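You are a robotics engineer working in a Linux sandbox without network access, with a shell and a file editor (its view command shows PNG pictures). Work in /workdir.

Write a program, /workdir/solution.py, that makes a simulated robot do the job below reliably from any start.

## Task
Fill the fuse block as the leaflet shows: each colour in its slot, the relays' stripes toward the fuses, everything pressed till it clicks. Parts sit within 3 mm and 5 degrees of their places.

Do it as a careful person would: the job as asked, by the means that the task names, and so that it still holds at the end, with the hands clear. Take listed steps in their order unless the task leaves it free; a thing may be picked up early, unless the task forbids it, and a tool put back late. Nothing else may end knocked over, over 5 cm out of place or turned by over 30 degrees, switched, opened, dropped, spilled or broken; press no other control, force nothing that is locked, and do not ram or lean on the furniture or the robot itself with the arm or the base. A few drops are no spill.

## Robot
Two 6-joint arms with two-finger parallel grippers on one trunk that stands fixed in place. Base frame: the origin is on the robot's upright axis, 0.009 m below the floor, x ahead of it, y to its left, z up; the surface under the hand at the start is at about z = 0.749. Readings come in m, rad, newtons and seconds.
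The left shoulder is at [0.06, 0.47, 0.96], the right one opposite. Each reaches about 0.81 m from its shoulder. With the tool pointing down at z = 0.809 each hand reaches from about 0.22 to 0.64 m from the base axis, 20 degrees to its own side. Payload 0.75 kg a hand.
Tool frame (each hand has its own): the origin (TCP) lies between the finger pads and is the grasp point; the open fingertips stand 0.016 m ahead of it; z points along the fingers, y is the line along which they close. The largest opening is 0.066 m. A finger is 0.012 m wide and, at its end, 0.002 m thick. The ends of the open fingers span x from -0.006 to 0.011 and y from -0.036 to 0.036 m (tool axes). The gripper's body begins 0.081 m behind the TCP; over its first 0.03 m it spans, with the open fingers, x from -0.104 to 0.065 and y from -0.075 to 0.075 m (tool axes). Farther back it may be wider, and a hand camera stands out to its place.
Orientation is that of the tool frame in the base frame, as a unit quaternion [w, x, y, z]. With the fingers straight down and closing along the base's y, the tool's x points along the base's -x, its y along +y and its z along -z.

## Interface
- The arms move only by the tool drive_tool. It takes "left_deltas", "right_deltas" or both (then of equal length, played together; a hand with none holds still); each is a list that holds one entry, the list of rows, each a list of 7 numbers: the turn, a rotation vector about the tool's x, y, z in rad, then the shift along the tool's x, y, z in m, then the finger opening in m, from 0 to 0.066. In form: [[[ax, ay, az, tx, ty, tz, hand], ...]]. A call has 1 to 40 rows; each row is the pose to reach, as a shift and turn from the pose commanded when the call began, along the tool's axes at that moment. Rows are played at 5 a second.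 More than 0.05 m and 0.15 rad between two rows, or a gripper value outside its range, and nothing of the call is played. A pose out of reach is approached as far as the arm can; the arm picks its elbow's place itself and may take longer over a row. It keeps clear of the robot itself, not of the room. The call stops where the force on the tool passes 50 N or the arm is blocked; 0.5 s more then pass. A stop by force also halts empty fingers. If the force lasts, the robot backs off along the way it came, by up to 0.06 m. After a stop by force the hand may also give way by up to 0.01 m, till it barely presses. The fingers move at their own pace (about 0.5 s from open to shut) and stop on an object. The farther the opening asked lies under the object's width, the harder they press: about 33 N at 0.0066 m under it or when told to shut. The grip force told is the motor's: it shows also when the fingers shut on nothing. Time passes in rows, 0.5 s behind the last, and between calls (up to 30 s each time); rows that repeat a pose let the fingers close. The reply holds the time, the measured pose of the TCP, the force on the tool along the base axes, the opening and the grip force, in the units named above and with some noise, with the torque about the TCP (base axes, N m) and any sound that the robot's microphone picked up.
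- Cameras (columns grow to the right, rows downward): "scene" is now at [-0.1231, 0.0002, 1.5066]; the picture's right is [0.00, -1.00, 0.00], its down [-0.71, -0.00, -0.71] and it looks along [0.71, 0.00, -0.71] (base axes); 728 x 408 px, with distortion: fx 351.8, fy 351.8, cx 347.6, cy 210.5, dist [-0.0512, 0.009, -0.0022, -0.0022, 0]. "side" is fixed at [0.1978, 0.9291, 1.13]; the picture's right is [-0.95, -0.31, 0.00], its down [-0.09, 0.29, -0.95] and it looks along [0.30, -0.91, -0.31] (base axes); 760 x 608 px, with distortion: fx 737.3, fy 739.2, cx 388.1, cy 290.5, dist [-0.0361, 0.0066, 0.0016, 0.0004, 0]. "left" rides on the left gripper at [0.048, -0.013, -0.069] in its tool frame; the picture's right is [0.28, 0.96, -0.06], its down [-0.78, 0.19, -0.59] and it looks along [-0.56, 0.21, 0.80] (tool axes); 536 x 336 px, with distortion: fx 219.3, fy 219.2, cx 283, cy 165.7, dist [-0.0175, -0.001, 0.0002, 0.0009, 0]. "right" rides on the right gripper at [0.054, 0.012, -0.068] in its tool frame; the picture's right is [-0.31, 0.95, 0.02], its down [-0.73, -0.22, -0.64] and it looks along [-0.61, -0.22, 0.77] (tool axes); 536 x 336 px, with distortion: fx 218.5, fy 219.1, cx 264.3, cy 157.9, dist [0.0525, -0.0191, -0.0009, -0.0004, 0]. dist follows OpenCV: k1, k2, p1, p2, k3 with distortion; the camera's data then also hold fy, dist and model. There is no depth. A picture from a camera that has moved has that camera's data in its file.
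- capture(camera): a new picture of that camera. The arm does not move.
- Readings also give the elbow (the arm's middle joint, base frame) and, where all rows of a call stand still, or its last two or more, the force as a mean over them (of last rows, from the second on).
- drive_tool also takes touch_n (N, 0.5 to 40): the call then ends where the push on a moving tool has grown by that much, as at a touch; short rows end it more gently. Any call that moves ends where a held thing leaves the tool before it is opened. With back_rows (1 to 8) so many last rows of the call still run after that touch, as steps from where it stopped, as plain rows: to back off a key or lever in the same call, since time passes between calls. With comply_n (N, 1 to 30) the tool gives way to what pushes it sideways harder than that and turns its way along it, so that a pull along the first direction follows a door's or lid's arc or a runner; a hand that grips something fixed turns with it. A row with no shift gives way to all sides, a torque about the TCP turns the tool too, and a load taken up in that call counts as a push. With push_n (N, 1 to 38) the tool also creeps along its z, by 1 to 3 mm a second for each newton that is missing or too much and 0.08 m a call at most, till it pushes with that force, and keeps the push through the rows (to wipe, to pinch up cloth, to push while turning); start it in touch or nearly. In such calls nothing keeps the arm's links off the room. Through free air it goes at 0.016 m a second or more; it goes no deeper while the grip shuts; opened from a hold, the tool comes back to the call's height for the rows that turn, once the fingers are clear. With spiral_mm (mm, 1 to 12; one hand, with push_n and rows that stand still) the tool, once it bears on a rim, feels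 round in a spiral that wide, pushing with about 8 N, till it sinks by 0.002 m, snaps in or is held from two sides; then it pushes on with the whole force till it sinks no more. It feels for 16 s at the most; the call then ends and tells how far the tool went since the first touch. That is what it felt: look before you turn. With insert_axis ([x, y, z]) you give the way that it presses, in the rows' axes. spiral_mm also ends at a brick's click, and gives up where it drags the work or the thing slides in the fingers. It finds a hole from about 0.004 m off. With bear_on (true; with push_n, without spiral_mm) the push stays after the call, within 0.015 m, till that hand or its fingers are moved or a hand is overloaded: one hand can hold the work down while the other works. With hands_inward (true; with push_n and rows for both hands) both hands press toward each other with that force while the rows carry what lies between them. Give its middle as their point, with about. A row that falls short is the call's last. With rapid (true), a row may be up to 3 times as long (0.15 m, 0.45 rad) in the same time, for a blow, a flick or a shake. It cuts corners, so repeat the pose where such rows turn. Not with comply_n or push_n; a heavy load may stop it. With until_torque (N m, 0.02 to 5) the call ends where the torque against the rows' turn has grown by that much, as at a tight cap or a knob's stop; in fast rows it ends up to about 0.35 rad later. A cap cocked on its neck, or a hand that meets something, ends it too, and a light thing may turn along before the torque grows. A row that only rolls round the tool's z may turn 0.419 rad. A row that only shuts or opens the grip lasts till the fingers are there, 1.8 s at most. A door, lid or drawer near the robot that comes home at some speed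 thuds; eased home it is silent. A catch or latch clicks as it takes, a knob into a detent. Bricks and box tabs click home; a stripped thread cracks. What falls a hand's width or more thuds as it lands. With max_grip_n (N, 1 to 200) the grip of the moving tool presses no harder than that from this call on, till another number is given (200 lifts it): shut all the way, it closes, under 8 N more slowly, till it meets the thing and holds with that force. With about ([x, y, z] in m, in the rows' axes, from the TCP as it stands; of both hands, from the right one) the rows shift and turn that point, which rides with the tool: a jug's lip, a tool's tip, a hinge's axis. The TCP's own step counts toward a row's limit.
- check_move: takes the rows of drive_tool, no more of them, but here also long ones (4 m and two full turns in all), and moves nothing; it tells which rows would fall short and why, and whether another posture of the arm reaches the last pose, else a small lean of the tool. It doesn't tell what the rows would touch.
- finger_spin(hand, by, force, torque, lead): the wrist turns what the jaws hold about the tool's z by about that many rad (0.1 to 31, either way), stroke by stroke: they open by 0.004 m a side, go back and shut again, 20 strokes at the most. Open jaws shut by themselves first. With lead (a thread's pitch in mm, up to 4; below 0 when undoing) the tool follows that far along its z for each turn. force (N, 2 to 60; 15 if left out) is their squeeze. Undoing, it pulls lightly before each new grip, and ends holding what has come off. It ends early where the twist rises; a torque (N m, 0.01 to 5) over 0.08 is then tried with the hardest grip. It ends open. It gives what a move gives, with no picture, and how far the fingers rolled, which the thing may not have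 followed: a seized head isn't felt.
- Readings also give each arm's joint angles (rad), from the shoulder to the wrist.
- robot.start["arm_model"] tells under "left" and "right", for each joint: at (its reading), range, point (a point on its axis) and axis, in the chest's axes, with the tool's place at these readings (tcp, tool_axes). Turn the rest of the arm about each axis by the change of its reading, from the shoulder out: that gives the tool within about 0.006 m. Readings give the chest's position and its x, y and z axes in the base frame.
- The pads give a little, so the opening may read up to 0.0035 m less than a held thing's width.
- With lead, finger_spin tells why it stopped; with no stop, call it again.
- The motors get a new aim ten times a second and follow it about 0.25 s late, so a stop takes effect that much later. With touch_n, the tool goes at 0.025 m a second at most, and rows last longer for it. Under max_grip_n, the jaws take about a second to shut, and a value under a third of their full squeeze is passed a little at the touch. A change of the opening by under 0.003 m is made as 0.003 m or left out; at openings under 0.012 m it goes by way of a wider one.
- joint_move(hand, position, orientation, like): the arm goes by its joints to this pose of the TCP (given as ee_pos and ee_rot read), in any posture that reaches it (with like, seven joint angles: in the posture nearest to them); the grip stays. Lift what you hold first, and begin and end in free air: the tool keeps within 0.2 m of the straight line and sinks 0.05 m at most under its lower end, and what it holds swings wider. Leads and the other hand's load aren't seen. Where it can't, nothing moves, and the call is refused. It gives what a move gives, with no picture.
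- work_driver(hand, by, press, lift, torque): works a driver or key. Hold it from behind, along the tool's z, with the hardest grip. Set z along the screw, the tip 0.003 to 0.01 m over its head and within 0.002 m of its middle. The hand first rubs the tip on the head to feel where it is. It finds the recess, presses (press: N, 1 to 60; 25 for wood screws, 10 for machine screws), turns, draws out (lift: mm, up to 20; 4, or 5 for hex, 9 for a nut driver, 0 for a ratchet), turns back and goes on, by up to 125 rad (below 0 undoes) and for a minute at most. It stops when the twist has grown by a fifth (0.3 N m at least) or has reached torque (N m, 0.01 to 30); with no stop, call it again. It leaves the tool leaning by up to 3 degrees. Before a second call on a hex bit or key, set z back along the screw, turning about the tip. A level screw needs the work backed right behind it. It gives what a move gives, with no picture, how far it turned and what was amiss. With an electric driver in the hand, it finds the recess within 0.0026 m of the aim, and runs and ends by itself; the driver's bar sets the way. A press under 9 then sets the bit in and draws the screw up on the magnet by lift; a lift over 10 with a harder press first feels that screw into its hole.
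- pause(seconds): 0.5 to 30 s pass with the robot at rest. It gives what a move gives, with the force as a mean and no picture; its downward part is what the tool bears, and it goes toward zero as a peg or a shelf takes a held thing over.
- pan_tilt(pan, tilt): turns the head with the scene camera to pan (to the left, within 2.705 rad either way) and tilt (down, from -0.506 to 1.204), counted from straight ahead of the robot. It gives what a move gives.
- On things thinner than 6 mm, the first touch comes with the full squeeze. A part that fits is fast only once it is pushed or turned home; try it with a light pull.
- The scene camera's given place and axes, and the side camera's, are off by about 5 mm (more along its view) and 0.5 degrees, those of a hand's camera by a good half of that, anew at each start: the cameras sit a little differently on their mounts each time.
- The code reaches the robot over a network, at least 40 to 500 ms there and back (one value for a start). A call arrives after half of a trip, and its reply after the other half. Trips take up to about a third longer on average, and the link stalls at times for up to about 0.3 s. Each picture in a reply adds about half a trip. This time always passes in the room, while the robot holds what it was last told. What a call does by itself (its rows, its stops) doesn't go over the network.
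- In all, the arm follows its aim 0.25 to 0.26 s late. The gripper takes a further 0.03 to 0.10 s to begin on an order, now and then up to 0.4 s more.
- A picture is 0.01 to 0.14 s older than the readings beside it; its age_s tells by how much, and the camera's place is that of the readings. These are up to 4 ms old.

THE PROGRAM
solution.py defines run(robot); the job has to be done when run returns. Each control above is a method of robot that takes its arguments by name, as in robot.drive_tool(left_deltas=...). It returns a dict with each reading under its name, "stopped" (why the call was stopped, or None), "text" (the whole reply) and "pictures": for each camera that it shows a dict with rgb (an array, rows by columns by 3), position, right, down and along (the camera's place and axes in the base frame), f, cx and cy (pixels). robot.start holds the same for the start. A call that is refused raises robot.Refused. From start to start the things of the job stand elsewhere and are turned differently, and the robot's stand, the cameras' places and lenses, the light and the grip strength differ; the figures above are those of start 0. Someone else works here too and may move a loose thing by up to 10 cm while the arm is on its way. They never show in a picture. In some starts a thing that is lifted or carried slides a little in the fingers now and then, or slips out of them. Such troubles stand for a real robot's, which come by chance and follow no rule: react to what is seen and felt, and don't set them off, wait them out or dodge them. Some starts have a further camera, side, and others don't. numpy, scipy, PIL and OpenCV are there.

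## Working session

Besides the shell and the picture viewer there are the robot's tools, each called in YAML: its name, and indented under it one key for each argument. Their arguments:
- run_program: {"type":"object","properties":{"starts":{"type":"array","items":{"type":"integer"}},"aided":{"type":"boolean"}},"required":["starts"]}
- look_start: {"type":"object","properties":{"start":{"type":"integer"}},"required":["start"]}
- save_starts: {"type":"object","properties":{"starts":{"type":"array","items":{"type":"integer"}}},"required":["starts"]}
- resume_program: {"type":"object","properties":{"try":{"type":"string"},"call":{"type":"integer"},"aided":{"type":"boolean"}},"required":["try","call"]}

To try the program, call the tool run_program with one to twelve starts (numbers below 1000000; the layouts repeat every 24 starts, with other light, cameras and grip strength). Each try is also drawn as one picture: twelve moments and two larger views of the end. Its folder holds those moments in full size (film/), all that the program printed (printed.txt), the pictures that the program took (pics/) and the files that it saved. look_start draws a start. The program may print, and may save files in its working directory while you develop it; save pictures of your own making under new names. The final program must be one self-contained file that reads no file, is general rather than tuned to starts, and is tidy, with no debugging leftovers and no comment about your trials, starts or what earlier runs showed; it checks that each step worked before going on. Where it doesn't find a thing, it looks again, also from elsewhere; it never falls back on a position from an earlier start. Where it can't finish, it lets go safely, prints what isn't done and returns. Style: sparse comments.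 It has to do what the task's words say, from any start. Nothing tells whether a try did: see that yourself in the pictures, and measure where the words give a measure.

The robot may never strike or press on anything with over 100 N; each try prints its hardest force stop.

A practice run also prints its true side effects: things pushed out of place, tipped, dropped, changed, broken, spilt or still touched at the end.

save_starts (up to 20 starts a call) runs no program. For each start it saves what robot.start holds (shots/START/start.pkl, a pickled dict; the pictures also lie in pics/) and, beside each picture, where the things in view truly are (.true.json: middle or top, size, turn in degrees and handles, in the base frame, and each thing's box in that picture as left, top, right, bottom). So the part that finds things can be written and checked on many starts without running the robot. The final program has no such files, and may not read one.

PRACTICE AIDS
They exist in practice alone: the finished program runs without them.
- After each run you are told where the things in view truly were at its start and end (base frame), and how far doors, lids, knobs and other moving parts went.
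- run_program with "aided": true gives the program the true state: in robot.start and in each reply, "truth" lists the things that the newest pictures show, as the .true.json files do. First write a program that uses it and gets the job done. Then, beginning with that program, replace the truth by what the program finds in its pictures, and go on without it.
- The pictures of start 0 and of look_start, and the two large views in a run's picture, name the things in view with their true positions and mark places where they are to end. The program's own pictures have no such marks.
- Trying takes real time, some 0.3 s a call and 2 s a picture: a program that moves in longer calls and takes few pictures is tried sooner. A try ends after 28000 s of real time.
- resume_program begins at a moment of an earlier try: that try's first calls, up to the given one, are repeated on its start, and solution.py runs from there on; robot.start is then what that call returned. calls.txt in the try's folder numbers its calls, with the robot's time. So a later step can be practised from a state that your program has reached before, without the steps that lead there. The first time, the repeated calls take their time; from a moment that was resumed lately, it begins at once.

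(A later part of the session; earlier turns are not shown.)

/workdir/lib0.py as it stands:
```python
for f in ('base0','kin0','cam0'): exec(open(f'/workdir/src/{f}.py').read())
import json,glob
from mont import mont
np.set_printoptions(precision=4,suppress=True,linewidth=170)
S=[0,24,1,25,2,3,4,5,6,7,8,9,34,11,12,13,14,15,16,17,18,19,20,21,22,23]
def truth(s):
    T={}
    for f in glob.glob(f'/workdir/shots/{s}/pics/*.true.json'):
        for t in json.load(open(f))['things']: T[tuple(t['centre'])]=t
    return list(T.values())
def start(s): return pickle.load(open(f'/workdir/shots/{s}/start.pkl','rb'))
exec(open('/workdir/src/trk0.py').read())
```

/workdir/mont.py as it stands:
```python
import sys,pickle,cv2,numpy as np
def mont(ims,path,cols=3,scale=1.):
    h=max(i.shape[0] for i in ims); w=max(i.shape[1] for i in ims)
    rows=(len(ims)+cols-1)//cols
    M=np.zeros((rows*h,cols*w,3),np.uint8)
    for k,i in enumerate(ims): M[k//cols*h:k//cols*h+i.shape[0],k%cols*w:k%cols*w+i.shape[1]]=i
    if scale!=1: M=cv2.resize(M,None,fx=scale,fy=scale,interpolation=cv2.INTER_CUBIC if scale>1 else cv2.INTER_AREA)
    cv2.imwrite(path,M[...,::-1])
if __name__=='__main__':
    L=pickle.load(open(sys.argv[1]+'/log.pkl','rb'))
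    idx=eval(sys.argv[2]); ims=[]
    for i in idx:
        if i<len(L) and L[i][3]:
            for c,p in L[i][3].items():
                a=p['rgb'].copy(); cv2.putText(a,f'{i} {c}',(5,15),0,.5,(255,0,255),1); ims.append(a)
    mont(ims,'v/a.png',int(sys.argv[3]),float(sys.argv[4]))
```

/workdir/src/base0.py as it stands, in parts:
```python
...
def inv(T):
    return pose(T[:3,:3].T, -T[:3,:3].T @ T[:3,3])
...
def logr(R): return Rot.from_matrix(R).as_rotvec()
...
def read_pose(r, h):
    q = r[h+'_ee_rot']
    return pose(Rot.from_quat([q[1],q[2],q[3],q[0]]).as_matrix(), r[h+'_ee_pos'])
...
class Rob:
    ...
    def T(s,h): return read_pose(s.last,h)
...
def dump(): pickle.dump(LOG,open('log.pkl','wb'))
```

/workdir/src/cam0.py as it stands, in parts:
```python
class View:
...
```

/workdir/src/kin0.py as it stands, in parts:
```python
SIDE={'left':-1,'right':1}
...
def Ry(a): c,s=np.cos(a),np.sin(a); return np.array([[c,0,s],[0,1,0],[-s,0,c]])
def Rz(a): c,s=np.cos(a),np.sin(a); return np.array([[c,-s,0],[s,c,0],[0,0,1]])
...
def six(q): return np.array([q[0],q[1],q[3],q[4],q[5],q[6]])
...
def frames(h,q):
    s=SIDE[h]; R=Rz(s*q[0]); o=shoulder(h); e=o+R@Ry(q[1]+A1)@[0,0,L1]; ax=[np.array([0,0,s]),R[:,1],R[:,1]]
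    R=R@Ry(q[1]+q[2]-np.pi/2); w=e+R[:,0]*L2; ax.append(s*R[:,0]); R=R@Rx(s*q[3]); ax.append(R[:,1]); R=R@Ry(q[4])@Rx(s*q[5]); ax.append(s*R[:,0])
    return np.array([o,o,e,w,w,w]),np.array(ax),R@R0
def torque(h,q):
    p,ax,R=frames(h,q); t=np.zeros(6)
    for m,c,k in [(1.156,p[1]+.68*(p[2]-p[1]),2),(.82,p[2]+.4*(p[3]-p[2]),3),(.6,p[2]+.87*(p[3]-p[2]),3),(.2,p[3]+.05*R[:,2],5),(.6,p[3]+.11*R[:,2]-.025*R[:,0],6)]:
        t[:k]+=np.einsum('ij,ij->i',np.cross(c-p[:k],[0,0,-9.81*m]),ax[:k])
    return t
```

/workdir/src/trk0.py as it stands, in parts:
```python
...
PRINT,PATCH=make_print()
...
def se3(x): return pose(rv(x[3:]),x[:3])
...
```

View /workdir/v/a.png

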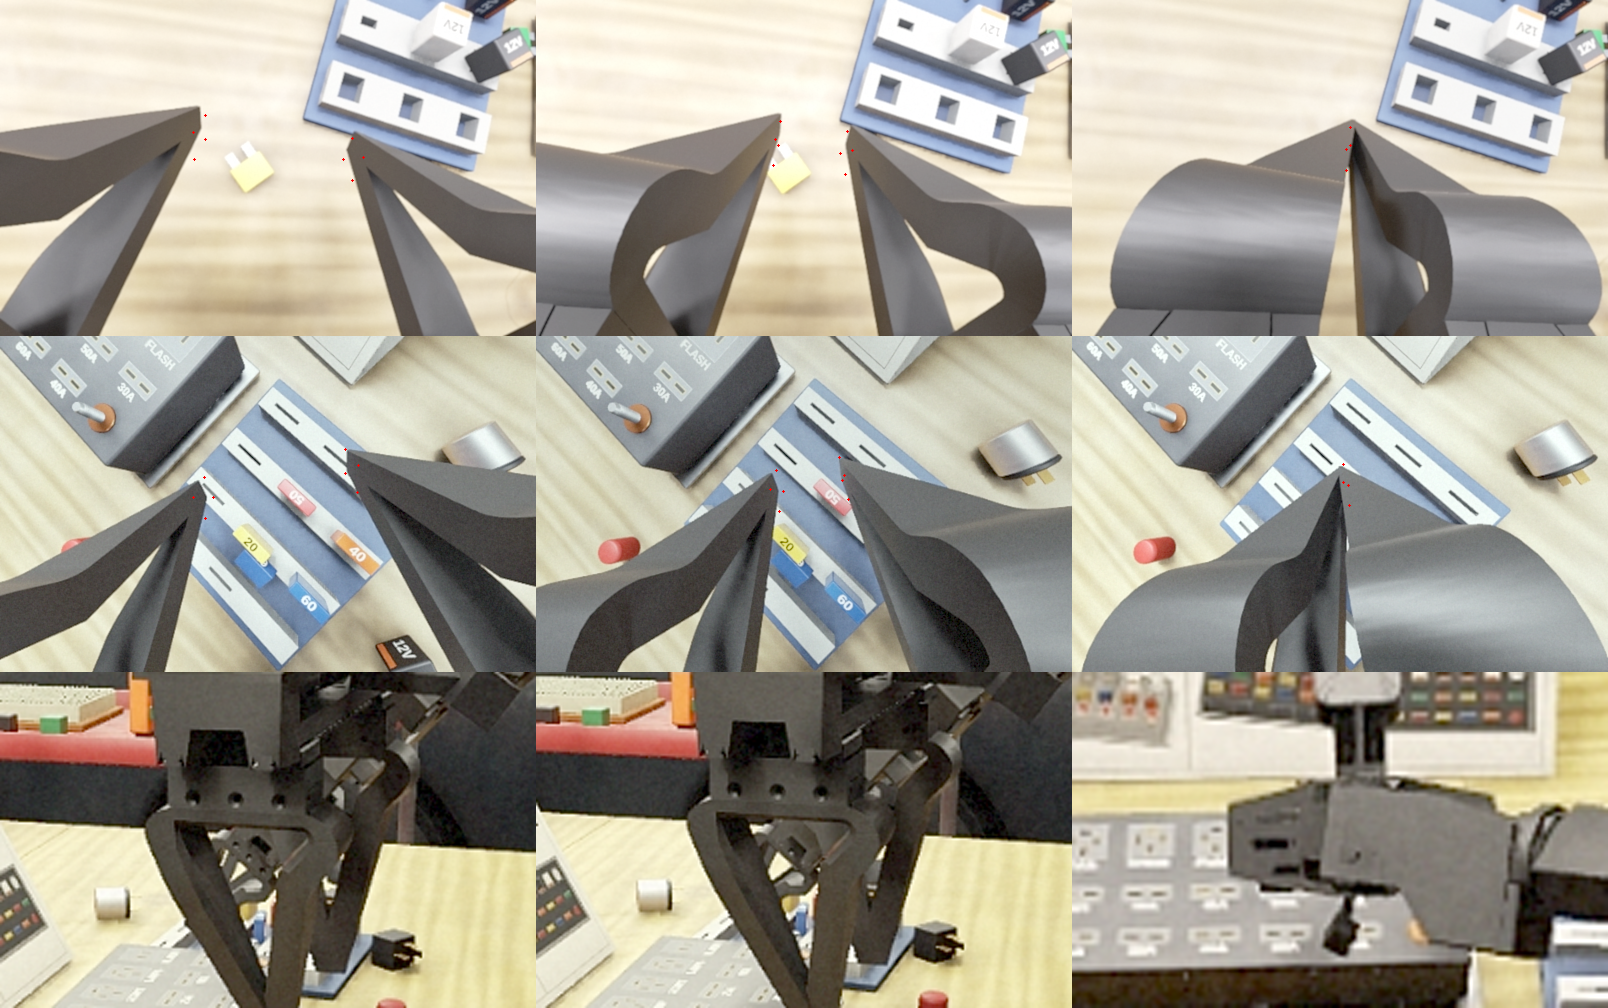

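```bash
cd /workdir; cat > t6.py <<'E'
from lib0 import *
OBS=pickle.load(open('obs2.pkl','rb'))
D=[];Ls={}
for o in OBS:
    if o[0]=='004_start0' and o[1]>94: continue
    if o[0] not in Ls: Ls={o[0]:pickle.load(open(f'runs/{o[0]}/log.pkl','rb'))}
    L=Ls[o[0]]
    h=o[2]; T=read_pose(o[6],h); q=six(o[6][h+'_joint angles']); v=View(o[7]); dq=q-six(L[o[1]-2][2][h+'_joint angles'])
    Tc=o[4].copy(); Tc[:3,3]*=1.01
    W=o[3]@Tc; e=np.r_[W[:3,3]-v.T[:3,3],logr(W[:3,:3]@v.T[:3,:3].T)]
    p,ax,R=frames(h,q); c=v.T[:3,3]; J=np.r_[np.cross(ax,c-p).T,ax.T]; t=torque(h,q)
    def tw(p,R): 
        M=np.zeros((6,6)); M[:3,:3]=R; M[3:,3:]=R; M[:3,3:]=np.cross(R.T,c-p).T; return M
    Ra=Rz(SIDE[h]*q[0])
    D.append(dict(run=o[0],h=h,e=e,off=J,cam=tw(c,v.T[:3,:3]),blk=tw(o[3][:3,3],np.eye(3))[:,[0,1,2,5]],sag=J*t,dirn=J*np.tanh(dq/.02),gs=J*np.tanh(t/.05),gain=J*(q-[.7,.6,1.4,0,.8,0]),
      base=tw(p[0],np.eye(3)),link=np.r_[np.array([p[2]-p[1],p[3]-p[2]]).T,np.zeros((3,2))],sin=np.c_[J*np.sin(q),J*np.cos(q)],scale=np.r_[o[3][:3,:3]@Tc[:3,3],0,0,0][:,None],J=J,t=t,dq=dq,
      mis=np.c_[tw(p[2],Ra@Ry(q[1]))[:,3:],tw(p[3],Ra@Ry(q[1]+q[2]))[:,3:]]))
y=np.concatenate([d['e'] for d in D]); n=len(D)
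same=lambda f: np.kron(np.array([[f(a,b) for b in D] for a in D],float),np.ones((6,6)))
G={'arm':same(lambda a,b:a['run']==b['run'] and a['h']==b['h']),'run':same(lambda a,b:a['run']==b['run']),'all':1,'one':same(lambda a,b:a is b)}
def K(k,cols,g):
    A=np.concatenate([d[k][:,cols] for d in D]); return A@A.T*G[g]
terms={'off123':('off',[0,1,2],'arm',.02),'off456':('off',[3,4,5],'arm',.04),'camp':('cam',[0,1,2],'arm',.003),'camr':('cam',[3,4,5],'arm',.005),'bz':('blk',[2],'all',.003),'byaw':('blk',[3],'run',.005),'scale':('scale',[0],'all',.01),
'sag23':('sag',[1,2],'all',.002),'sag45':('sag',[3,4],'all',.02),'sag23a':('sag',[1,2],'arm',.001),'sag45a':('sag',[3,4],'arm',.01),'gs':('gs',[3,4],'arm',.005),'gain':('gain',list(range(6)),'arm',.005),'basep':('base',[0,1,2],'arm',.002),'baser':('base',[3,4],'arm',.003),'link':('link',[0,1],'arm',.004),'sin':('sin',list(range(12)),'arm',.004),'mis':('mis',list(range(6)),'arm',.003),'np':('cam',[0,1,2],'one',.0004),'nr':('cam',[3,4,5],'one',.002)}
for j in range(6): terms[f'dir{j}']=('dirn',[j],'all',.004); terms[f'dira{j}']=('dirn',[j],'arm',.002); terms[f'n{j}']=('off',[j],'one',.002)
Ks=np.array([K(*t[:3]) for t in terms.values()]); K0=K('blk',[0,1],'run')*.0004**2
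def nll(x):
    C=K0+np.tensordot(np.exp(2*x),Ks,1); Ci=np.linalg.inv(C); a=Ci@y
    return .5*y@a+.5*np.linalg.slogdet(C)[1], np.exp(2*x)*np.tensordot(Ks,Ci-np.outer(a,a),2)
from scipy.optimize import minimize
s=minimize(nll,np.log([t[3] for t in terms.values()]),jac=True,method='L-BFGS-B',bounds=[(-10,0)]*len(terms))
a=np.linalg.solve(K0+np.tensordot(np.exp(2*s.x),Ks,1),y)
for (k,t),x in zip(terms.items(),s.x): print(k,'%.2f'%(np.exp(x)*1e3), (np.exp(2*x)*np.concatenate([d[t[0]][:,t[1]] for d in D]).T@a*1e3).round(2) if t[2]=='all' else '',end=' | ')
E
python3 t6.py
```

```text
off123 12.41  | off456 34.90  | camp 2.51  | camr 3.59  | bz 0.08 [-0.] | byaw 6.01  | scale 0.15 [-0.01] | sag23 0.24 [-0.14 -0.06] | sag45 7.67 [5.   7.85] | sag23a 0.05  | sag45a 0.09  | gs 0.05  | gain 0.05  | basep 3.06  | baser 12.55  | link 4.19  | sin 0.05  | mis 4.27  | np 1.29  | nr 7.81  | dir0 0.57 [-0.44] | dira0 0.05  | n0 1.65  | dir1 0.05 [-0.01] | dira1 0.05  | n1 0.05  | dir2 0.05 [0.] | dira2 0.05  | n2 0.05  | dir3 0.05 [0.] | dira3 0.05  | n3 0.05  | dir4 1.07 [-0.83] | dira4 0.05  | n4 0.05  | dir5 0.05 [-0.] | dira5 0.05  | n5 0.05  | 
```

```bash
cd /workdir; cat > t5.py <<'E'
from lib0 import *
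import copy
OBS=[o for o in pickle.load(open('obs.pkl','rb')) if len(o[5])>=12 and not(o[0]=='004_start0' and o[1]>94)]
V=[View(o[7]) for o in OBS]; n=len(OBS); NP=len(PATCH)
cams=sorted({(o[0],o[2]) for o in OBS})
def solve(freeI,freeZ):
    g=np.zeros(3*NP); I=np.zeros((len(cams),6)); Ts=[o[4].copy() for o in OBS]
    def f(k,x):
        o=OBS[k]; v=copy.copy(V[k]); c=I[cams.index((o[0],o[2]))]+x[9:]
        v.K=v.K*[1+c[0],1+c[0]+c[1],1,1]+[0,0,c[2]*200,c[3]*200]; v.d=v.d+[c[4],c[5],0,0,0]
        i=o[5][:,0].astype(int); P=np.c_[PATCH[i,:2],np.zeros(len(i))]+g.reshape(-1,3)[i]+x[6:9]
        return (v.px(P,Ts[k]@se3(x[:6]))-o[5][:,1:3])/.12
    N=3*NP+I.size+6*n
    for it in range(12):
        pr=1/np.r_[np.tile([.002,.002,.002 if freeZ else 1e-7],NP),np.full(I.size,.03 if freeI else 1e-7),np.ones(6*n)]**2
        H=np.diag(pr); b=pr*np.r_[g,I.ravel(),np.zeros(6*n)]; rs=[]
        for k,o in enumerate(OBS):
            r=f(k,np.zeros(15)); d=np.stack([(f(k,e*1e-6)-r)/1e-6 for e in np.eye(15)],-1); J=np.zeros((len(r),2,N))
            for a,i in enumerate(o[5][:,0].astype(int)): J[a,:,3*i:3*i+3]=d[a,:,6:9]
            c=3*NP+6*cams.index((o[0],o[2])); J[...,c:c+6]=d[...,9:]; c=3*NP+I.size+6*k; J[...,c:c+6]=d[...,:6]
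            w=np.repeat(1/(1+(r**2).sum(1)/6),2); J=J.reshape(-1,N); nz=np.flatnonzero(abs(J).sum(0)); J=J[:,nz]; H[np.ix_(nz,nz)]+=J.T@(J*w[:,None]); b[nz]+=J.T@(w*r.ravel()); rs.append(r.ravel())
        dx=-np.linalg.solve(H,b); g+=dx[:3*NP]; I+=dx[3*NP:3*NP+I.size].reshape(-1,6)
        for k in range(n): Ts[k]=Ts[k]@se3(dx[3*NP+I.size+6*k:][:6])
    print('free',freeI,freeZ,'med',np.median(abs(np.concatenate(rs)))*.12)
    P=np.c_[PATCH[:,:2],np.zeros(NP)]+g.reshape(-1,3); print((P[::2].T*1e3).round(1))
    if freeI: print(I.round(3))
    return Ts
solve(0,0); solve(0,1); Ts=solve(1,0)
pickle.dump([(o[0],o[1],o[2],o[3],Ts[k],*o[5:]) for k,o in enumerate(OBS)],open('obs2.pkl','wb'))
E
python3 t5.py; python3 t6.py
```

```text
free 0 0 med 0.05317226123881369
[[-111.9  -67.1  -22.2   22.6   67.4  112.1 -111.9  -67.2  -22.3   22.5   67.4  112.  -111.9  -67.1  -22.2   22.5   67.3]
 [  40.8   40.8   40.9   40.8   40.7   40.7   -5.3   -5.3   -5.3   -5.3   -5.3   -5.3  -40.9  -41.   -41.   -41.   -41. ]
 [  -0.    -0.    -0.    -0.    -0.    -0.    -0.    -0.    -0.    -0.    -0.    -0.    -0.    -0.    -0.    -0.    -0. ]]
free 0 1 med 0.04881392474676716
[[-111.9  -67.1  -22.2   22.6   67.4  112.1 -111.9  -67.2  -22.3   22.5   67.4  112.1 -111.9  -67.1  -22.2   22.5   67.3]
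 [  40.8   40.8   40.9   40.8   40.7   40.7   -5.3   -5.3   -5.3   -5.3   -5.3   -5.3  -41.   -41.   -41.   -41.   -41. ]
 [  -0.    -0.    -0.    -0.    -0.    -0.    -0.    -0.    -0.    -0.1   -0.    -0.1   -0.1   -0.1   -0.1   -0.1   -0.1]]
free 1 0 med 0.05137299977110388
[[-111.9  -67.1  -22.2   22.5   67.4  112.1 -111.9  -67.2  -22.3   22.5   67.4  112.1 -111.9  -67.1  -22.3   22.5   67.4]
 [  40.8   40.8   40.9   40.8   40.7   40.7   -5.3   -5.3   -5.3   -5.3   -5.3   -5.3  -40.9  -41.   -41.   -41.1  -41.1]
 [  -0.    -0.    -0.    -0.    -0.    -0.    -0.    -0.    -0.    -0.    -0.    -0.    -0.    -0.    -0.    -0.    -0. ]]
[[-0.001  0.    -0.002 -0.007  0.    -0.   ]
 [ 0.002  0.    -0.003 -0.004  0.    -0.   ]
 [ 0.     0.001 -0.001 -0.006  0.002 -0.001]
 [ 0.003 -0.001  0.002 -0.003  0.001  0.001]
 [ 0.001  0.    -0.002 -0.005  0.001 -0.   ]
 [ 0.001 -0.001 -0.001 -0.002  0.001 -0.   ]
 [-0.001 -0.    -0.003 -0.003 -0.001  0.   ]
 [ 0.002 -0.001 -0.002  0.     0.001 -0.001]
 [-0.001  0.001  0.    -0.006 -0.    -0.001]
 [ 0.001  0.    -0.002 -0.002  0.002 -0.001]]
off123 9.98  | off456 32.89  | camp 2.42  | camr 3.71  | bz 0.05 [-0.] | byaw 6.23  | scale 4.52 [4.42] | sag23 0.05 [-0.01 -0.  ] | sag45 1.77 [1.96 0.3 ] | sag23a 0.05  | sag45a 0.08  | gs 0.05  | gain 0.11  | basep 2.64  | baser 2.46  | link 0.05  | sin 0.05  | mis 1.97  | np 0.36  | nr 2.11  | dir0 0.05 [0.01] | dira0 0.05  | n0 0.48  | dir1 0.05 [-0.] | dira1 0.05  | n1 0.05  | dir2 0.15 [-0.11] | dira2 0.05  | n2 0.05  | dir3 0.61 [-0.56] | dira3 0.12  | n3 0.05  | dir4 0.31 [-0.24] | dira4 0.05  | n4 0.05  | dir5 0.05 [0.] | dira5 0.05  | n5 0.05  | 
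```

```bash
cd /workdir; mkdir -p old; mv src/* old/; sed -i 's#/workdir/src/#/workdir/old/#g' lib0.py
cat > src/10_geometry.py <<'E'
"""Fills the fuse block as its leaflet shows."""
import itertools

import cv2
import numpy as np
from PIL import Image, ImageDraw, ImageFont
from scipy import ndimage
from scipy.optimize import least_squares, linear_sum_assignment
from scipy.spatial.transform import Rotation

UP = np.array([0., 0., 1.])
DEG = np.pi / 180


# ---------------------------------------------------------------- geometry

def rot_x(a):
    c, s = np.cos(a), np.sin(a)
    return np.array([[1, 0, 0], [0, c, -s], [0, s, c]])


def rot_y(a):
    c, s = np.cos(a), np.sin(a)
    return np.array([[c, 0, s], [0, 1, 0], [-s, 0, c]])


def rot_z(a):
    c, s = np.cos(a), np.sin(a)
    return np.array([[c, -s, 0], [s, c, 0], [0, 0, 1]])


def rot(vector):
    return cv2.Rodrigues(np.array(vector, float))[0]


def turn_of(R):
    return Rotation.from_matrix(R).as_rotvec()


def pose(R=np.eye(3), p=(0, 0, 0)):
    T = np.eye(4)
    T[:3, :3], T[:3, 3] = R, p
    return T


def inv(T):
    return pose(T[:3, :3].T, -T[:3, :3].T @ T[:3, 3])


def nudge(x):
    return pose(rot(x[3:6]), x[:3])


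def gap(A, B):
    """The nudge that takes pose A to pose B."""
    D = inv(A) @ B
    return np.r_[D[:3, 3], turn_of(D[:3, :3])]


def shifted(T, by):
    return pose(T[:3, :3], T[:3, 3] + by)


def apply(T, points):
    return np.asarray(points) @ T[:3, :3].T + T[:3, 3]


def norm(v):
    return np.linalg.norm(v, axis=-1)


def unit(v):
    return v / (norm(v)[..., None] + 1e-12)


def wrap(a):
    return (a + np.pi) % (2 * np.pi) - np.pi


def heading(v):
    return np.arctan2(v[1], v[0])


def box(centre, half):
    return np.array(list(itertools.product((-1, 1), repeat=3))) * half + centre


def jacobian(f, n, step=1e-5):
    f0 = f(np.zeros(n))
    return f0, np.stack([(f(e) - f0) / step for e in np.eye(n) * step], -1)


class View:
    """A picture with its camera's lens and pose."""
    _rays = {}

    def __init__(self, picture):
        self.rgb = np.ascontiguousarray(picture["rgb"])
        self.size = self.rgb.shape[:2]
        self.f = np.array([picture["f"], picture.get("fy", picture["f"])])
        self.c = np.array([picture["cx"], picture["cy"]]) - 0.5
        self.dist = np.array(picture.get("dist", np.zeros(5)), float)
        u, _, v = np.linalg.svd(np.array([picture["right"], picture["down"], picture["along"]]).T)
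        self.given = pose(u @ v, picture["position"])
        self.T = self.given
        self.hidden = np.zeros(self.size, np.uint8)

    def project(self, points, T=None):
        T = self.T if T is None else T
        c = (np.asarray(points) - T[:3, 3]) @ T[:3, :3]
        z = np.maximum(c[..., 2], 2e-3)
        x, y = c[..., 0] / z, c[..., 1] / z
        k1, k2, p1, p2 = self.dist[:4]
        r = np.minimum(x * x + y * y, 3.5)
        xs, ys = np.clip(x, -2, 2), np.clip(y, -2, 2)
        g = 1 + k1 * r + k2 * r * r
        return np.stack([x * g + 2 * p1 * xs * ys + p2 * (r + 2 * xs * xs),
                         y * g + p1 * (r + 2 * ys * ys) + 2 * p2 * xs * ys], -1) * self.f + self.c

    def ray(self, pixels):
        """Directions in the camera's axes."""
        n = (np.asarray(pixels, float) - self.c) / self.f
        n = cv2.undistortPointsIter(n.reshape(-1, 1, 2), np.eye(3), self.dist, None, None,
                                    (3, 20, 1e-8)).reshape(n.shape)
        return np.concatenate([n, np.ones(n.shape[:-1] + (1,))], -1)

    def fine_rays(self):
        key = (*self.f, *self.c)
        if key not in self._rays:
            v, u = (np.mgrid[:2 * self.size[0], :2 * self.size[1]] - 0.5) / 2
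            self._rays[key] = self.ray(np.stack([u, v], -1)).astype(np.float32)
        return self._rays[key]

    def at_height(self, pixels, z):
        d = self.ray(pixels) @ self.T[:3, :3].T
        return self.T[:3, 3] + d * ((z - self.T[2, 3]) / d[..., 2:])

    def cover(self, mask, points, T=None, value=1):
        """Paints the outline of a convex body."""
        T = self.T if T is None else T
        if ((points - T[:3, 3]) @ T[:3, 2]).max() > 0.005:
            hull = cv2.convexHull(np.clip(self.project(points, T), -3e4, 3e4).astype(np.float32))
            cv2.fillConvexPoly(mask, np.round(hull * 8).astype(np.int32), value, shift=3)

    def shows(self, pixels):
        return sample(self.hidden, pixels, 1, cv2.INTER_NEAREST) == 0


def sample(image, pixels, outside=None, mode=cv2.INTER_LINEAR):
    pixels = np.asarray(pixels, np.float32)
    flat = pixels.reshape(-1, 2)
    n = len(flat)
    grid = np.pad(flat, ((0, -n % 256), (0, 0))).reshape(-1, 256, 2)
    border = cv2.BORDER_REPLICATE if outside is None else cv2.BORDER_CONSTANT
    out = cv2.remap(image, grid, None, mode, borderMode=border, borderValue=outside or 0)
    return out.reshape((-1,) + image.shape[2:])[:n].reshape(pixels.shape[:-1] + image.shape[2:])
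E
cat > src/20_arm.py <<'E'


# ---------------------------------------------------------------- the arms

UPPER_ARM, FOREARM, HAND = np.hypot(0.3, 0.05955), 0.3, 0.1997
ELBOW_BEND = np.arctan2(0.05955, 0.3)
TOOL_AXES = np.array([[0, 0, 1.], [0, 1, 0], [-1, 0, 0]])
JOINTS = [0, 1, 3, 4, 5, 6]
TICK = 2 * np.pi / 4096
OPEN = 0.066
# Spread of an arm's unknown errors: joint zeros, camera mount, base, elbow axis, wrist axis.
ARM_SPREAD = np.r_[[0.014] * 3, [0.04] * 3, [0.003] * 3, [0.005] * 3,
                   [0.0025] * 3, [0.003] * 2, [0.002] * 4]
SAG = np.array([0, 2.0, 2.0, 8, 7, 0]) * 1e-3
STICK = np.array([5, 4.9, 5.5, 4.5, 3.8, 5.5]) * 1e-3
STICK_PER_LOAD = np.array([0, 0.9, 0.9, 0, 0, 0]) * 1e-3


class Trouble(Exception):
    """A step did not work."""


class Arm:
    """Kinematics and motion; makes up for the joints' sag and friction."""

    def __init__(self, robot, name):
        self.robot, self.name = robot, name
        self.side = -1 if name == "left" else 1
        model = robot.start["arm_model"][name]
        self.shoulder = np.array(model["point"][1]) + robot.start["chest position"]
        self.low, self.high = np.array(model["range"])[JOINTS].T
        self.error = np.zeros(len(ARM_SPREAD))
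        self.lag = np.zeros((2, 6))
        self.way = np.zeros(6)
        self.grip = OPEN
        self.read(robot.start)
        self.aim = None
        self.mount = inv(self.nominal(self.q)) @ View(robot.start["pictures"][name]).given

    def chain(self, q, error=None):
        """The joints' points and axes, and the tool's pose."""
        s, o, R = self.side, self.shoulder, np.eye(3)
        if error is not None:
            q, o, R = q + error[:6], o + error[12:15], rot([*error[15:17], 0])
        R = R @ rot_z(s * q[0])
        axes = [s * UP, R[:, 1], R[:, 1]]
        elbow = o + R @ rot_y(q[1] + ELBOW_BEND)[:, 2] * UPPER_ARM
        R = R @ rot_y(q[1] + q[2] - np.pi / 2)
        if error is not None:
            R = R @ rot_z(error[17])
        wrist = elbow + R[:, 0] * FOREARM
        axes.append(s * R[:, 0])
        R = R @ rot_x(s * q[3])
        if error is not None:
            R = R @ rot_z(error[18])
        axes.append(R[:, 1])
        R = R @ rot_y(q[4]) @ rot_x(s * q[5])
        axes.append(s * R[:, 0])
        tool = pose(R @ TOOL_AXES, wrist + R[:, 0] * HAND)
        if error is not None:
            tool[:3, 3] += (elbow - o) * error[19] + (wrist - elbow) * error[20]
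        return np.array([o, o, elbow, wrist, wrist, wrist]), np.array(axes), tool

    def nominal(self, q):
        return self.chain(q)[2]

    def tool(self, q=None, error=None):
        return self.chain(self.q if q is None else q, self.error if error is None else error)[2]

    def eye(self, error=None):
        """The camera's pose in the tool frame."""
        return self.mount @ nudge((self.error if error is None else error)[6:12])

    def rates(self, q, point=None):
        """Speed of a point on the tool, and the tool's spin, for each joint."""
        points, axes, tool = self.chain(q)
        return np.r_[np.cross(axes, (tool[:3, 3] if point is None else point) - points).T, axes.T]

    def load(self, q):
        """Gravity's torque on the joints."""
        p, axes, tool = self.chain(q)
        torque = np.zeros(6)
        for mass, centre, n in ((1.156, p[1] + 0.68 * (p[2] - p[1]), 2), (1.42, p[2] + 0.6 * (p[3] - p[2]), 3),
                                (0.8, p[3] + 0.095 * tool[:3, 2] - 0.019 * tool[:3, 0], 6)):
            lever = centre - p[:n]
            torque[:n] += 9.81 * mass * (lever[:, 0] * axes[:n, 1] - lever[:, 1] * axes[:n, 0])
        return torque

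    def _inverse(self, T):
        w = T[:3, 3] - T[:3, 2] * HAND - self.shoulder
        d = norm(w)
        if not 0.1 < d < UPPER_ARM + FOREARM:
            return None
        a, b = UPPER_ARM, FOREARM
        q1 = np.arctan2(np.hypot(w[0], w[1]), w[2]) - np.arccos((a * a + d * d - b * b) / (2 * a * d)) - ELBOW_BEND
        q2 = np.pi - np.arccos((a * a + b * b - d * d) / (2 * a * b)) + ELBOW_BEND
        M = (rot_z(heading(w)) @ rot_y(q1 + q2 - np.pi / 2)).T @ T[:3, :3] @ TOOL_AXES.T
        return np.array([self.side * heading(w), q1, q2, self.side * np.arctan2(M[1, 0], -M[2, 0]),
                         np.arccos(np.clip(M[0, 0], -1, 1)), self.side * np.arctan2(M[0, 1], M[0, 2])])

    def slack(self, q):
        """How far a posture is from the joints' ends, a straight elbow and a straight wrist (rad)."""
        return min((q - self.low).min(), (self.high - q).min(), (q[2] - ELBOW_BEND - 0.1) / 2, q[4] - 0.12)

    def solve(self, T, rounds=2):
        """The joint readings at which the tool truly is at T, or None."""
        aim = shifted(T, -self.error[12:15])
        for i in range(rounds + 1):
            q = self._inverse(aim)
            if q is None:
                return None
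            q -= self.error[:6]
            if i < rounds:
                aim = aim @ inv(self.tool(q)) @ T
        return q if self.slack(q) > 0.02 else None

    def read(self, reply):
        n = self.name
        q = np.array(reply[n + "_joint angles"])[JOINTS]
        J = self.rates(q)[:3]
        miss = reply[n + "_ee_pos"] - self.nominal(q)[:3, 3]
        self.q = q + J.T @ np.linalg.solve(J @ J.T + 0.05 * np.eye(3), miss)
        self.width = reply[n + "_gripper_width"]

    def command(self, q, way):
        """What to ask of the motors so that joints moving this way come to rest at q."""
        load = self.load(q)
        learnt = np.where(way > 0, self.lag[0], self.lag[1]) * abs(way)
        return q - SAG * load + way * (STICK + STICK_PER_LOAD * abs(load)) + learnt

    def restart(self, q=None):
        """A joint move, after which the commanded posture is known."""
        q = self.command(self.q if q is None else q, np.zeros(6))
        T = self.nominal(q)
        x, y, z, w = Rotation.from_matrix(T[:3, :3]).as_quat().tolist()
        self.read(self.robot.joint_move(hand=self.name, position=T[:3, 3].tolist(), orientation=[w, x, y, z],
                                        like=np.insert(q, 2, 0).tolist()))
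        self.aim, self.way = q, np.zeros(6)

    def send(self, aims, **options):
        """Plays commanded postures; returns the reply."""
        if self.aim is None:
            self.restart()
        reply = None
        for i in range(0, len(aims), 40):
            start = self.nominal(self.aim)
            poses = [self.nominal(q) for q in aims[i:i + 40]]
            steps = np.array([gap(a, b) for a, b in zip([start] + poses, poses)])
            if norm(steps[:, :3]).max() > 0.048 or norm(steps[:, 3:]).max() > 0.14:
                options["rapid"] = True
            rows = [np.roll(gap(start, T), 3).tolist() + [float(self.grip)] for T in poses]
            reply = self.robot.drive_tool(**{self.name + "_deltas": [rows]}, **options)
            self.read(reply)
            self.aim = aims[i:i + 40][-1]
            if reply["stopped"] or "out of reach" in reply["text"]:
                self.aim = None
                break
        return reply

    def follow(self, path, **options):
        aims, q = [], self.q
        for target in path:
            moved = abs(target - q) > 0.55 * TICK
            self.way = np.where(moved, np.sign(target - q), self.way * 0.6)
            q = np.where(moved, target, q)
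            aims.append(self.command(target, self.way))
        return self.send(aims, **options)

    def settle(self, q, tolerance=0.0006, rounds=4):
        goal = self.nominal(q)
        for _ in range(rounds):
            miss = gap(self.nominal(self.q), goal)
            if self.aim is None or norm(miss[:3]) < tolerance and norm(miss[3:]) < 12 * tolerance:
                return
            for row, way in enumerate((1, -1)):
                self.lag[row] += np.where(self.way == way, np.clip(0.8 * (q - self.q), -0.004, 0.004), 0)
            self.lag = np.clip(self.lag, -0.006, 0.006)
            self.follow([q])

    def line(self, T, step=0.012, **options):
        """Moves the tool straight to T; returns the posture aimed at."""
        start = self.tool()
        x = gap(start, T)
        n = int(np.ceil(max(norm(x[:3]), norm(x[3:]) * 0.15) / step * 1.5)) + 1
        path = [self.solve(start @ nudge(x * np.sin(np.pi / 2 * (i + 1) / n))) for i in range(n)]
        if path[-1] is None:
            raise Trouble("out of reach")
        self.reply = self.follow([q for q in path if q is not None], **options)
        return path[-1]

    def swing(self, postures, pace=1.0):
        """Moves by the joints through these postures."""
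        knots = np.array([self.q] + list(postures))
        cost = [max(abs(b - a).max() / 0.3, norm(self.rates(a)[3:] @ (b - a)) / 0.3, norm(self.rates(b)[3:] @ (b - a)) / 0.3,
                    norm(self.rates(a)[:3] @ (b - a)) / 0.07, norm(self.rates(b)[:3] @ (b - a)) / 0.07, 1e-6) / pace
                for a, b in zip(knots, knots[1:])]
        at = np.r_[0, np.cumsum(cost)]
        n = int(np.ceil(at[-1] + 2))
        speed = np.minimum(1, np.minimum(np.arange(1, n + 1) / 2, (np.arange(n, 0, -1) - 0.7) / 2.5))
        times = np.cumsum(speed) / speed.sum() * at[-1]
        self.reply = self.follow(list(np.array([np.interp(times, at, k) for k in knots.T]).T))

    def jaws(self, opening, **options):
        self.grip = opening
        if self.aim is None:
            self.restart()
        return self.send([self.aim], **options)


def tool_turn(direction, tilt, camera_on_top=True):
    """Fingers leaning from straight down toward a direction."""
    flip = np.diag([1., -1, -1]) if camera_on_top else np.diag([-1., 1, -1])
    return rot_z(direction) @ rot_y(-tilt) @ flip
E
cat > src/30_block.py <<'E'


# ---------------------------------------------------------------- the block

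BLOCK_HEIGHT = 0.049
BLOCK_HALF = np.array([0.14, 0.067])
SEATS = np.array([((c - 2.5) * 0.045, y, 0) for y in (0.0411, -0.0052, -0.0411) for c in range(6)])
LABELS = "FAN HORN PUMP START LAMPS FLASH 60A 30A 40A 20A 50A 30A 20A 50A 20A 60A 40A".split()
PRINT_STEP = 0.00025
PRINT_CORNER = np.array([-0.15, -0.075])


def draw_print():
    """The print on the block's top, and its patches (x, y, half width, half height)."""
    X, Y = np.meshgrid(*(np.arange(c, -c, PRINT_STEP) for c in PRINT_CORNER))
    shade, patches = np.full(X.shape, 0.4, np.float32), []
    font = ImageFont.load_default(60)

    def paint(x, y, w, h, grey):
        a = np.clip((w / 2 - abs(X - x)) / PRINT_STEP + 0.5, 0, 1) * np.clip((h / 2 - abs(Y - y)) / PRINT_STEP + 0.5, 0, 1)
        shade[:] += a * (grey - shade)

    for i, ((x, y, _), label) in enumerate(zip(SEATS, LABELS)):
        w, h = (0.0313, 0.0313) if i < 6 else (0.0323, 0.0123)
        paint(x, y, w, h, 0.7)
        paint(x, y, w - 0.0012, h - 0.0012, 0.56)
        if i < 5:
            slots = [(0, 8.7, 7.2, 2.2), (-8.3, 1, 2.2, 7.2), (8.3, 1, 2.2, 7.2), (0, -7.9, 2.2, 7.2)]
        elif i == 5:
            slots = [(-5.9, 0, 2.2, 7.2), (5.9, 0, 2.2, 7.2)]
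        else:
            slots = [(-7.9, 0, 9.4, 2.2), (7.9, 0, 9.4, 2.2)]
        for a, b, sw, sh in np.array(slots) / 1000:
            paint(x + a, y + b, sw + 0.002, sh + 0.002, 0.62)
            paint(x + a, y + b, sw, sh, 0.25)
        patches.append((x, y, w / 2 + 0.003, h / 2 + 0.0015))

        width = (0.0176, 0.0256, 0.026, 0.0292, 0.029, 0.0284, 0.0156)[min(i, 6)]
        centre = np.array([x - 0.0004 * (i > 5), y - h / 2 - 0.0055])
        canvas = Image.new("L", (300, 90))
        ImageDraw.Draw(canvas).text((10, 5), label, 255, font, stroke_width=2)
        size = round(width / PRINT_STEP), round(0.0062 / PRINT_STEP)
        word = cv2.resize(np.array(canvas.crop(canvas.getbbox())), size, interpolation=cv2.INTER_AREA)[::-1]
        u, v = np.round((centre - PRINT_CORNER) / PRINT_STEP - (np.array(size) - 1) / 2).astype(int)
        shade[v:v + size[1], u:u + size[0]] += 0.42 / 255 * word
        patches.append((centre[0], centre[1] - 0.0003, width / 2 + 0.003, 0.0048))
    return shade, np.array(patches)


PRINT, PATCHES = draw_print()


def peak(score):
    """The highest point of a score map, between its cells, or None at its rim."""
    v, u = np.unravel_index(score.argmax(), score.shape)
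    if not (0 < v < score.shape[0] - 1 and 0 < u < score.shape[1] - 1):
        return None
    n = score[v - 1:v + 2, u - 1:u + 2].astype(float)
    twist = (n[2, 2] + n[0, 0] - n[0, 2] - n[2, 0]) / 4
    curve = -np.array([[n[1, 0] + n[1, 2] - 2 * n[1, 1], twist], [twist, n[0, 1] + n[2, 1] - 2 * n[1, 1]]])
    if np.linalg.eigvalsh(curve)[0] < 1e-3:
        return None
    return np.array([u, v]) + np.clip(np.linalg.solve(curve, [n[1, 2] - n[1, 0], n[2, 1] - n[0, 1]]) / 2, -1, 1)


def match_print(view, T, bodies, reach, least):
    """Finds the print's patches near where a camera at T (block frame) would see them."""
    d = view.fine_rays() @ T[:3, :3].T.astype(np.float32)
    where = (T[:2, 3] - PRINT_CORNER - T[2, 3] * d[..., :2] / np.minimum(d[..., 2:], -1e-3)) / PRINT_STEP
    soft = cv2.GaussianBlur(PRINT, (0, 0), max(0.5, T[2, 3] / view.f[0] / PRINT_STEP / 4))
    drawn = cv2.remap(soft, where.astype(np.float32), None, cv2.INTER_LINEAR, borderMode=cv2.BORDER_REPLICATE)
    drawn = cv2.GaussianBlur(cv2.resize(drawn, view.size[::-1], interpolation=cv2.INTER_AREA), (0, 0), 0.8)
    grey = cv2.GaussianBlur(view.rgb.astype(np.float32).mean(2), (0, 0), 0.5)
    grey = cv2.copyMakeBorder(grey, *[reach] * 4, cv2.BORDER_REPLICATE)
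    hidden = view.hidden.copy()
    for body in bodies:
        view.cover(hidden, body, T)
    hidden[[0, -1]] = hidden[:, [0, -1]] = 1
    clear = 1 - cv2.dilate(hidden, np.ones((5, 5), np.uint8))
    found = []
    for x, y, a, b in PATCHES:
        corners = np.array([[x - a, y - b, 0], [x + a, y - b, 0], [x + a, y + b, 0], [x - a, y + b, 0]])
        if ((corners - T[:3, 3]) @ T[:3, 2]).min() < 0.01:
            continue
        mask = np.zeros(view.size, np.uint8)
        view.cover(mask, corners, T)
        mask &= clear
        if cv2.countNonZero(mask) < max(40, 0.55 * cv2.contourArea(view.project(corners, T).astype(np.float32))):
            continue
        u, v, w, h = cv2.boundingRect(mask)
        score = cv2.matchTemplate(grey[v:v + h + 2 * reach, u:u + w + 2 * reach], drawn[v:v + h, u:u + w],
                                  cv2.TM_CCOEFF_NORMED, mask=mask[v:v + h, u:u + w].astype(np.float32))
        score = np.nan_to_num(score, posinf=0, neginf=0)
        score[score > 1.001] = 0
        best = peak(score)
        if best is not None and score.max() > least:
            found.append((x, y, 0, *(view.project([x, y, 0], T) + best - reach)))
    return np.array(found).reshape(-1, 5)


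def track_block(view, guess, bodies=(), reaches=(20, 5, 3)):
    """The camera's pose in the block's frame, how sure it is, and the number of patches that agree."""
    T = guess
    for reach in reaches:
        found = match_print(view, T, bodies, reach, 0.6 if reach > 10 else 0.72)
        if reach > 10 and len(found):
            flow = found[:, 3:] - view.project(found[:, :3], T)
            alike = norm(flow[:, None] - flow) < 8
            found = found[alike[alike.sum(1).argmax()]]
        if len(found) < 3:
            return None

        def misses(x, T=T, found=found):
            return np.r_[(view.project(found[:, :3], T @ nudge(x)) - found[:, 3:]).ravel() / 0.25,
                         gap(guess, T @ nudge(x)) / ([0.03] * 3 + [0.1] * 3)]

        fit = least_squares(misses, np.zeros(6), loss="cauchy", f_scale=reach / 2, x_scale=[0.001] * 3 + [0.01] * 3)
        T = T @ nudge(fit.x)
    good = found[norm(view.project(found[:, :3], T) - found[:, 3:]) < 0.7]
    if len(good) < 3:
        return None
    J = jacobian(lambda x: view.project(good[:, :3], T @ nudge(x)).ravel() / 0.25, 6)[1]
    return T, np.linalg.inv(J.T @ J + np.eye(6)), len(good)
E
cat > src/40_rig.py <<'E'


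class Rig:
    """The arms, the cameras and the block, with one filter over all their errors."""

    def __init__(self, robot):
        self.robot = robot
        self.arms = [Arm(robot, "left"), Arm(robot, "right")]
        n = len(ARM_SPREAD)
        self.state = np.zeros(10 + 2 * n)
        self.doubt = np.diag(np.r_[0.1, 0.1, 0.02, 0.5, [0.005, 0.005, 0.01] + [0.01] * 3, ARM_SPREAD, ARM_SPREAD] ** 2)
        self.share = {arm: slice(10 + i * n, 10 + (i + 1) * n) for i, arm in enumerate(self.arms)}
        for arm in self.arms:
            arm.error = self.state[self.share[arm]]

    def block(self, state=None):
        state = self.state if state is None else state
        return pose(rot_z(state[3]), state[:3])

    def camera(self, view, state=None):
        state = self.state if state is None else state
        if view.arm is None:
            return view.given @ nudge(state[4:10])
        error = state[self.share[view.arm]]
        return view.arm.tool(view.q, error) @ view.arm.eye(error)

    def snap(self, arm=None):
        name = arm.name if arm else "scene"
        view = View(self.robot.capture(camera=name)["pictures"][name])
        view.arm, view.q = arm, arm and arm.q
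        view.T = self.camera(view)
        return view

    def learn(self, misses, noise, gate=np.inf):
        """A Kalman step on misses(state), which should be zero; False if they are too unlikely."""
        state = self.state.copy()
        for _ in range(2):
            r, H = jacobian(lambda x: misses(state + x), len(state))
            r = r + H @ (self.state - state)
            spread = H @ self.doubt @ H.T + noise
            gain = np.linalg.solve(spread, H @ self.doubt).T
            state = self.state - gain @ r
        self.surprise = r @ np.linalg.solve(spread, r)
        if self.surprise > gate:
            return False
        self.state[:] = state
        self.doubt -= gain @ H @ self.doubt
        self.doubt = (self.doubt + self.doubt.T) / 2
        return True

    def see_block(self, view, bodies=()):
        seen = track_block(view, inv(self.block()) @ view.T, bodies)
        if seen is None:
            return 0
        T, noise, count = seen
        noise = noise + np.diag([0.0003] * 3 + [0.0015] * 3) ** 2
        self.doubt[[0, 1, 3], [0, 1, 3]] += np.array([0.0002, 0.0002, 0.001]) ** 2
        self.learn(lambda s: gap(self.block(s) @ T, self.camera(view, s)), noise)
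        view.T = self.camera(view)
        return count
E
cat > src/dbg.py <<'E'


import pickle, time, traceback
np.set_printoptions(precision=4, suppress=True, linewidth=170)
LOG = []
class Spy:
    def __init__(s, robot):
        s.r = robot; s.start = robot.start; s.Refused = robot.Refused; s.truth = robot.start.get('truth'); s.n = 0; s.last=dict(robot.start)
    def __getattr__(s, name):
        def f(**kw):
            r = getattr(s.r, name)(**kw); s.n += 1
            s.truth = r.get('truth', s.truth); s.last.update(r)
            odd = [l for l in r['text'].split('\n') if not l.startswith(('time_s', 'left_', 'right_', 'chest', 'head', 'taken')) and 'joints allow' not in l]
            if odd or r.get('stopped'): print('   #', s.n, name, r.get('stopped'), odd)
            LOG.append((name, kw, r))
            return r
        return f
def near(robot, p):
    t = min(robot.truth, key=lambda t: norm(np.array(t['centre']) - p) + (t['name']=='fuse block'))
    return t
def mm(v): return (np.asarray(v) * 1e3).round(1)
E
cat > x1.py <<'E'
def run(robot):
    robot=Spy(robot)
    try: main(robot)
    except Exception: print(traceback.format_exc())
    finally: pickle.dump(LOG,open('log.pkl','wb'))
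def main(robot):
    rig=Rig(robot); L,R=rig.arms; b=robot.truth[0]; z0=b['foot_top_z'][0]
    rig.state[:4]=[*b['centre'][:2],z0+BLOCK_HEIGHT,b['yaw']*DEG]
    for a in rig.arms:
        a.swing([a.solve(pose(tool_turn(a.side*.5,.2,False),[.35,-.4*a.side,1.0]))])
    for a in rig.arms:
        s=a.side
        for top,hd,tl,p in [(0,0,20,[-.08,-.12,.12]),(0,90,30,[0,-.1,.08]),(1,80,38,[0,-.05,.1]),(1,15,40,[-.02,-.08,.15]),(1,0,40,[-.02,-.1,.06])]:
            q=a.solve(pose(tool_turn(hd*s*DEG,tl*DEG,top),rig.state[:3]+np.array(p)*[1,s,1]))
            a.swing([q]); e=mm(a.q-q); n=robot.n; a.settle(q)
            print(a.name,e,robot.n-n,mm(a.q-q),mm(gap(a.nominal(q),a.nominal(a.q))[:3]),rig.see_block(rig.snap(a)),'chi %.1f'%rig.surprise,rig.state[:4],robot.last['time_s'])
        print(mm(a.error),mm(a.lag))
        a.swing([a.solve(pose(tool_turn(-s*.3,.6),[.45,-.35*s,.95]))])
    print('STATE',rig.state.tolist(), robot.n)
    a=R; t=near(robot,[.517,-.293,.776]); rig.snap(); t=near(robot,[.517,-.293,.776]); c=np.array(t['centre'])
    G=np.array([0,0,.009]); Rm=tool_turn((t['yaw']+90)*DEG,40*DEG); g=c+[0,0,.007]
    T=pose(Rm,g-Rm@G); a.grip=.04
    a.swing([a.solve(shifted(T,UP*.04))]); a.settle(a.line(shifted(T,UP*.025))); rig.snap(a)
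    a.settle(a.line(T)); rig.snap(a)
    a.jaws(0); print('width',a.width,robot.last['right_finger_force']); rig.snap(a)
    a.line(shifted(T,UP*.09)); rig.snap(a); t=near(robot,a.tool()[:3,3]); print(t,a.width)
    B=rig.block(); Rm=tool_turn(rig.state[3]+np.pi/2,40*DEG)
    for off in [(0,.016),(.005,0),(0,.004),(.003,0),(0,.002),(0,0)]:
        seat=apply(B,SEATS[10]+[*off,0]); T=pose(Rm,seat+UP*.0245-Rm@G)
        a.line(shifted(T,UP*.02),.03); a.settle(a.line(shifted(T,UP*.004)))
        for dz in (.004,-.003,-.008,-.016):
            a.line(shifted(T,UP*dz),.004); rig.snap(a); t=near(robot,a.tool()[:3,3])
            print(robot.n,off,dz,'tool',mm(apply(inv(B),apply(a.tool(),G))-SEATS[10]),'part',mm(apply(inv(B),t['centre'])-SEATS[10]),t['yaw'],t['tilt'],t['foot_top_z'],robot.last['right_contact_force'],a.width)
        a.line(shifted(a.tool(),UP*.02))
E
cat src/[1-4]*.py src/dbg.py x1.py > solution.py
```

```text
(no output)
```

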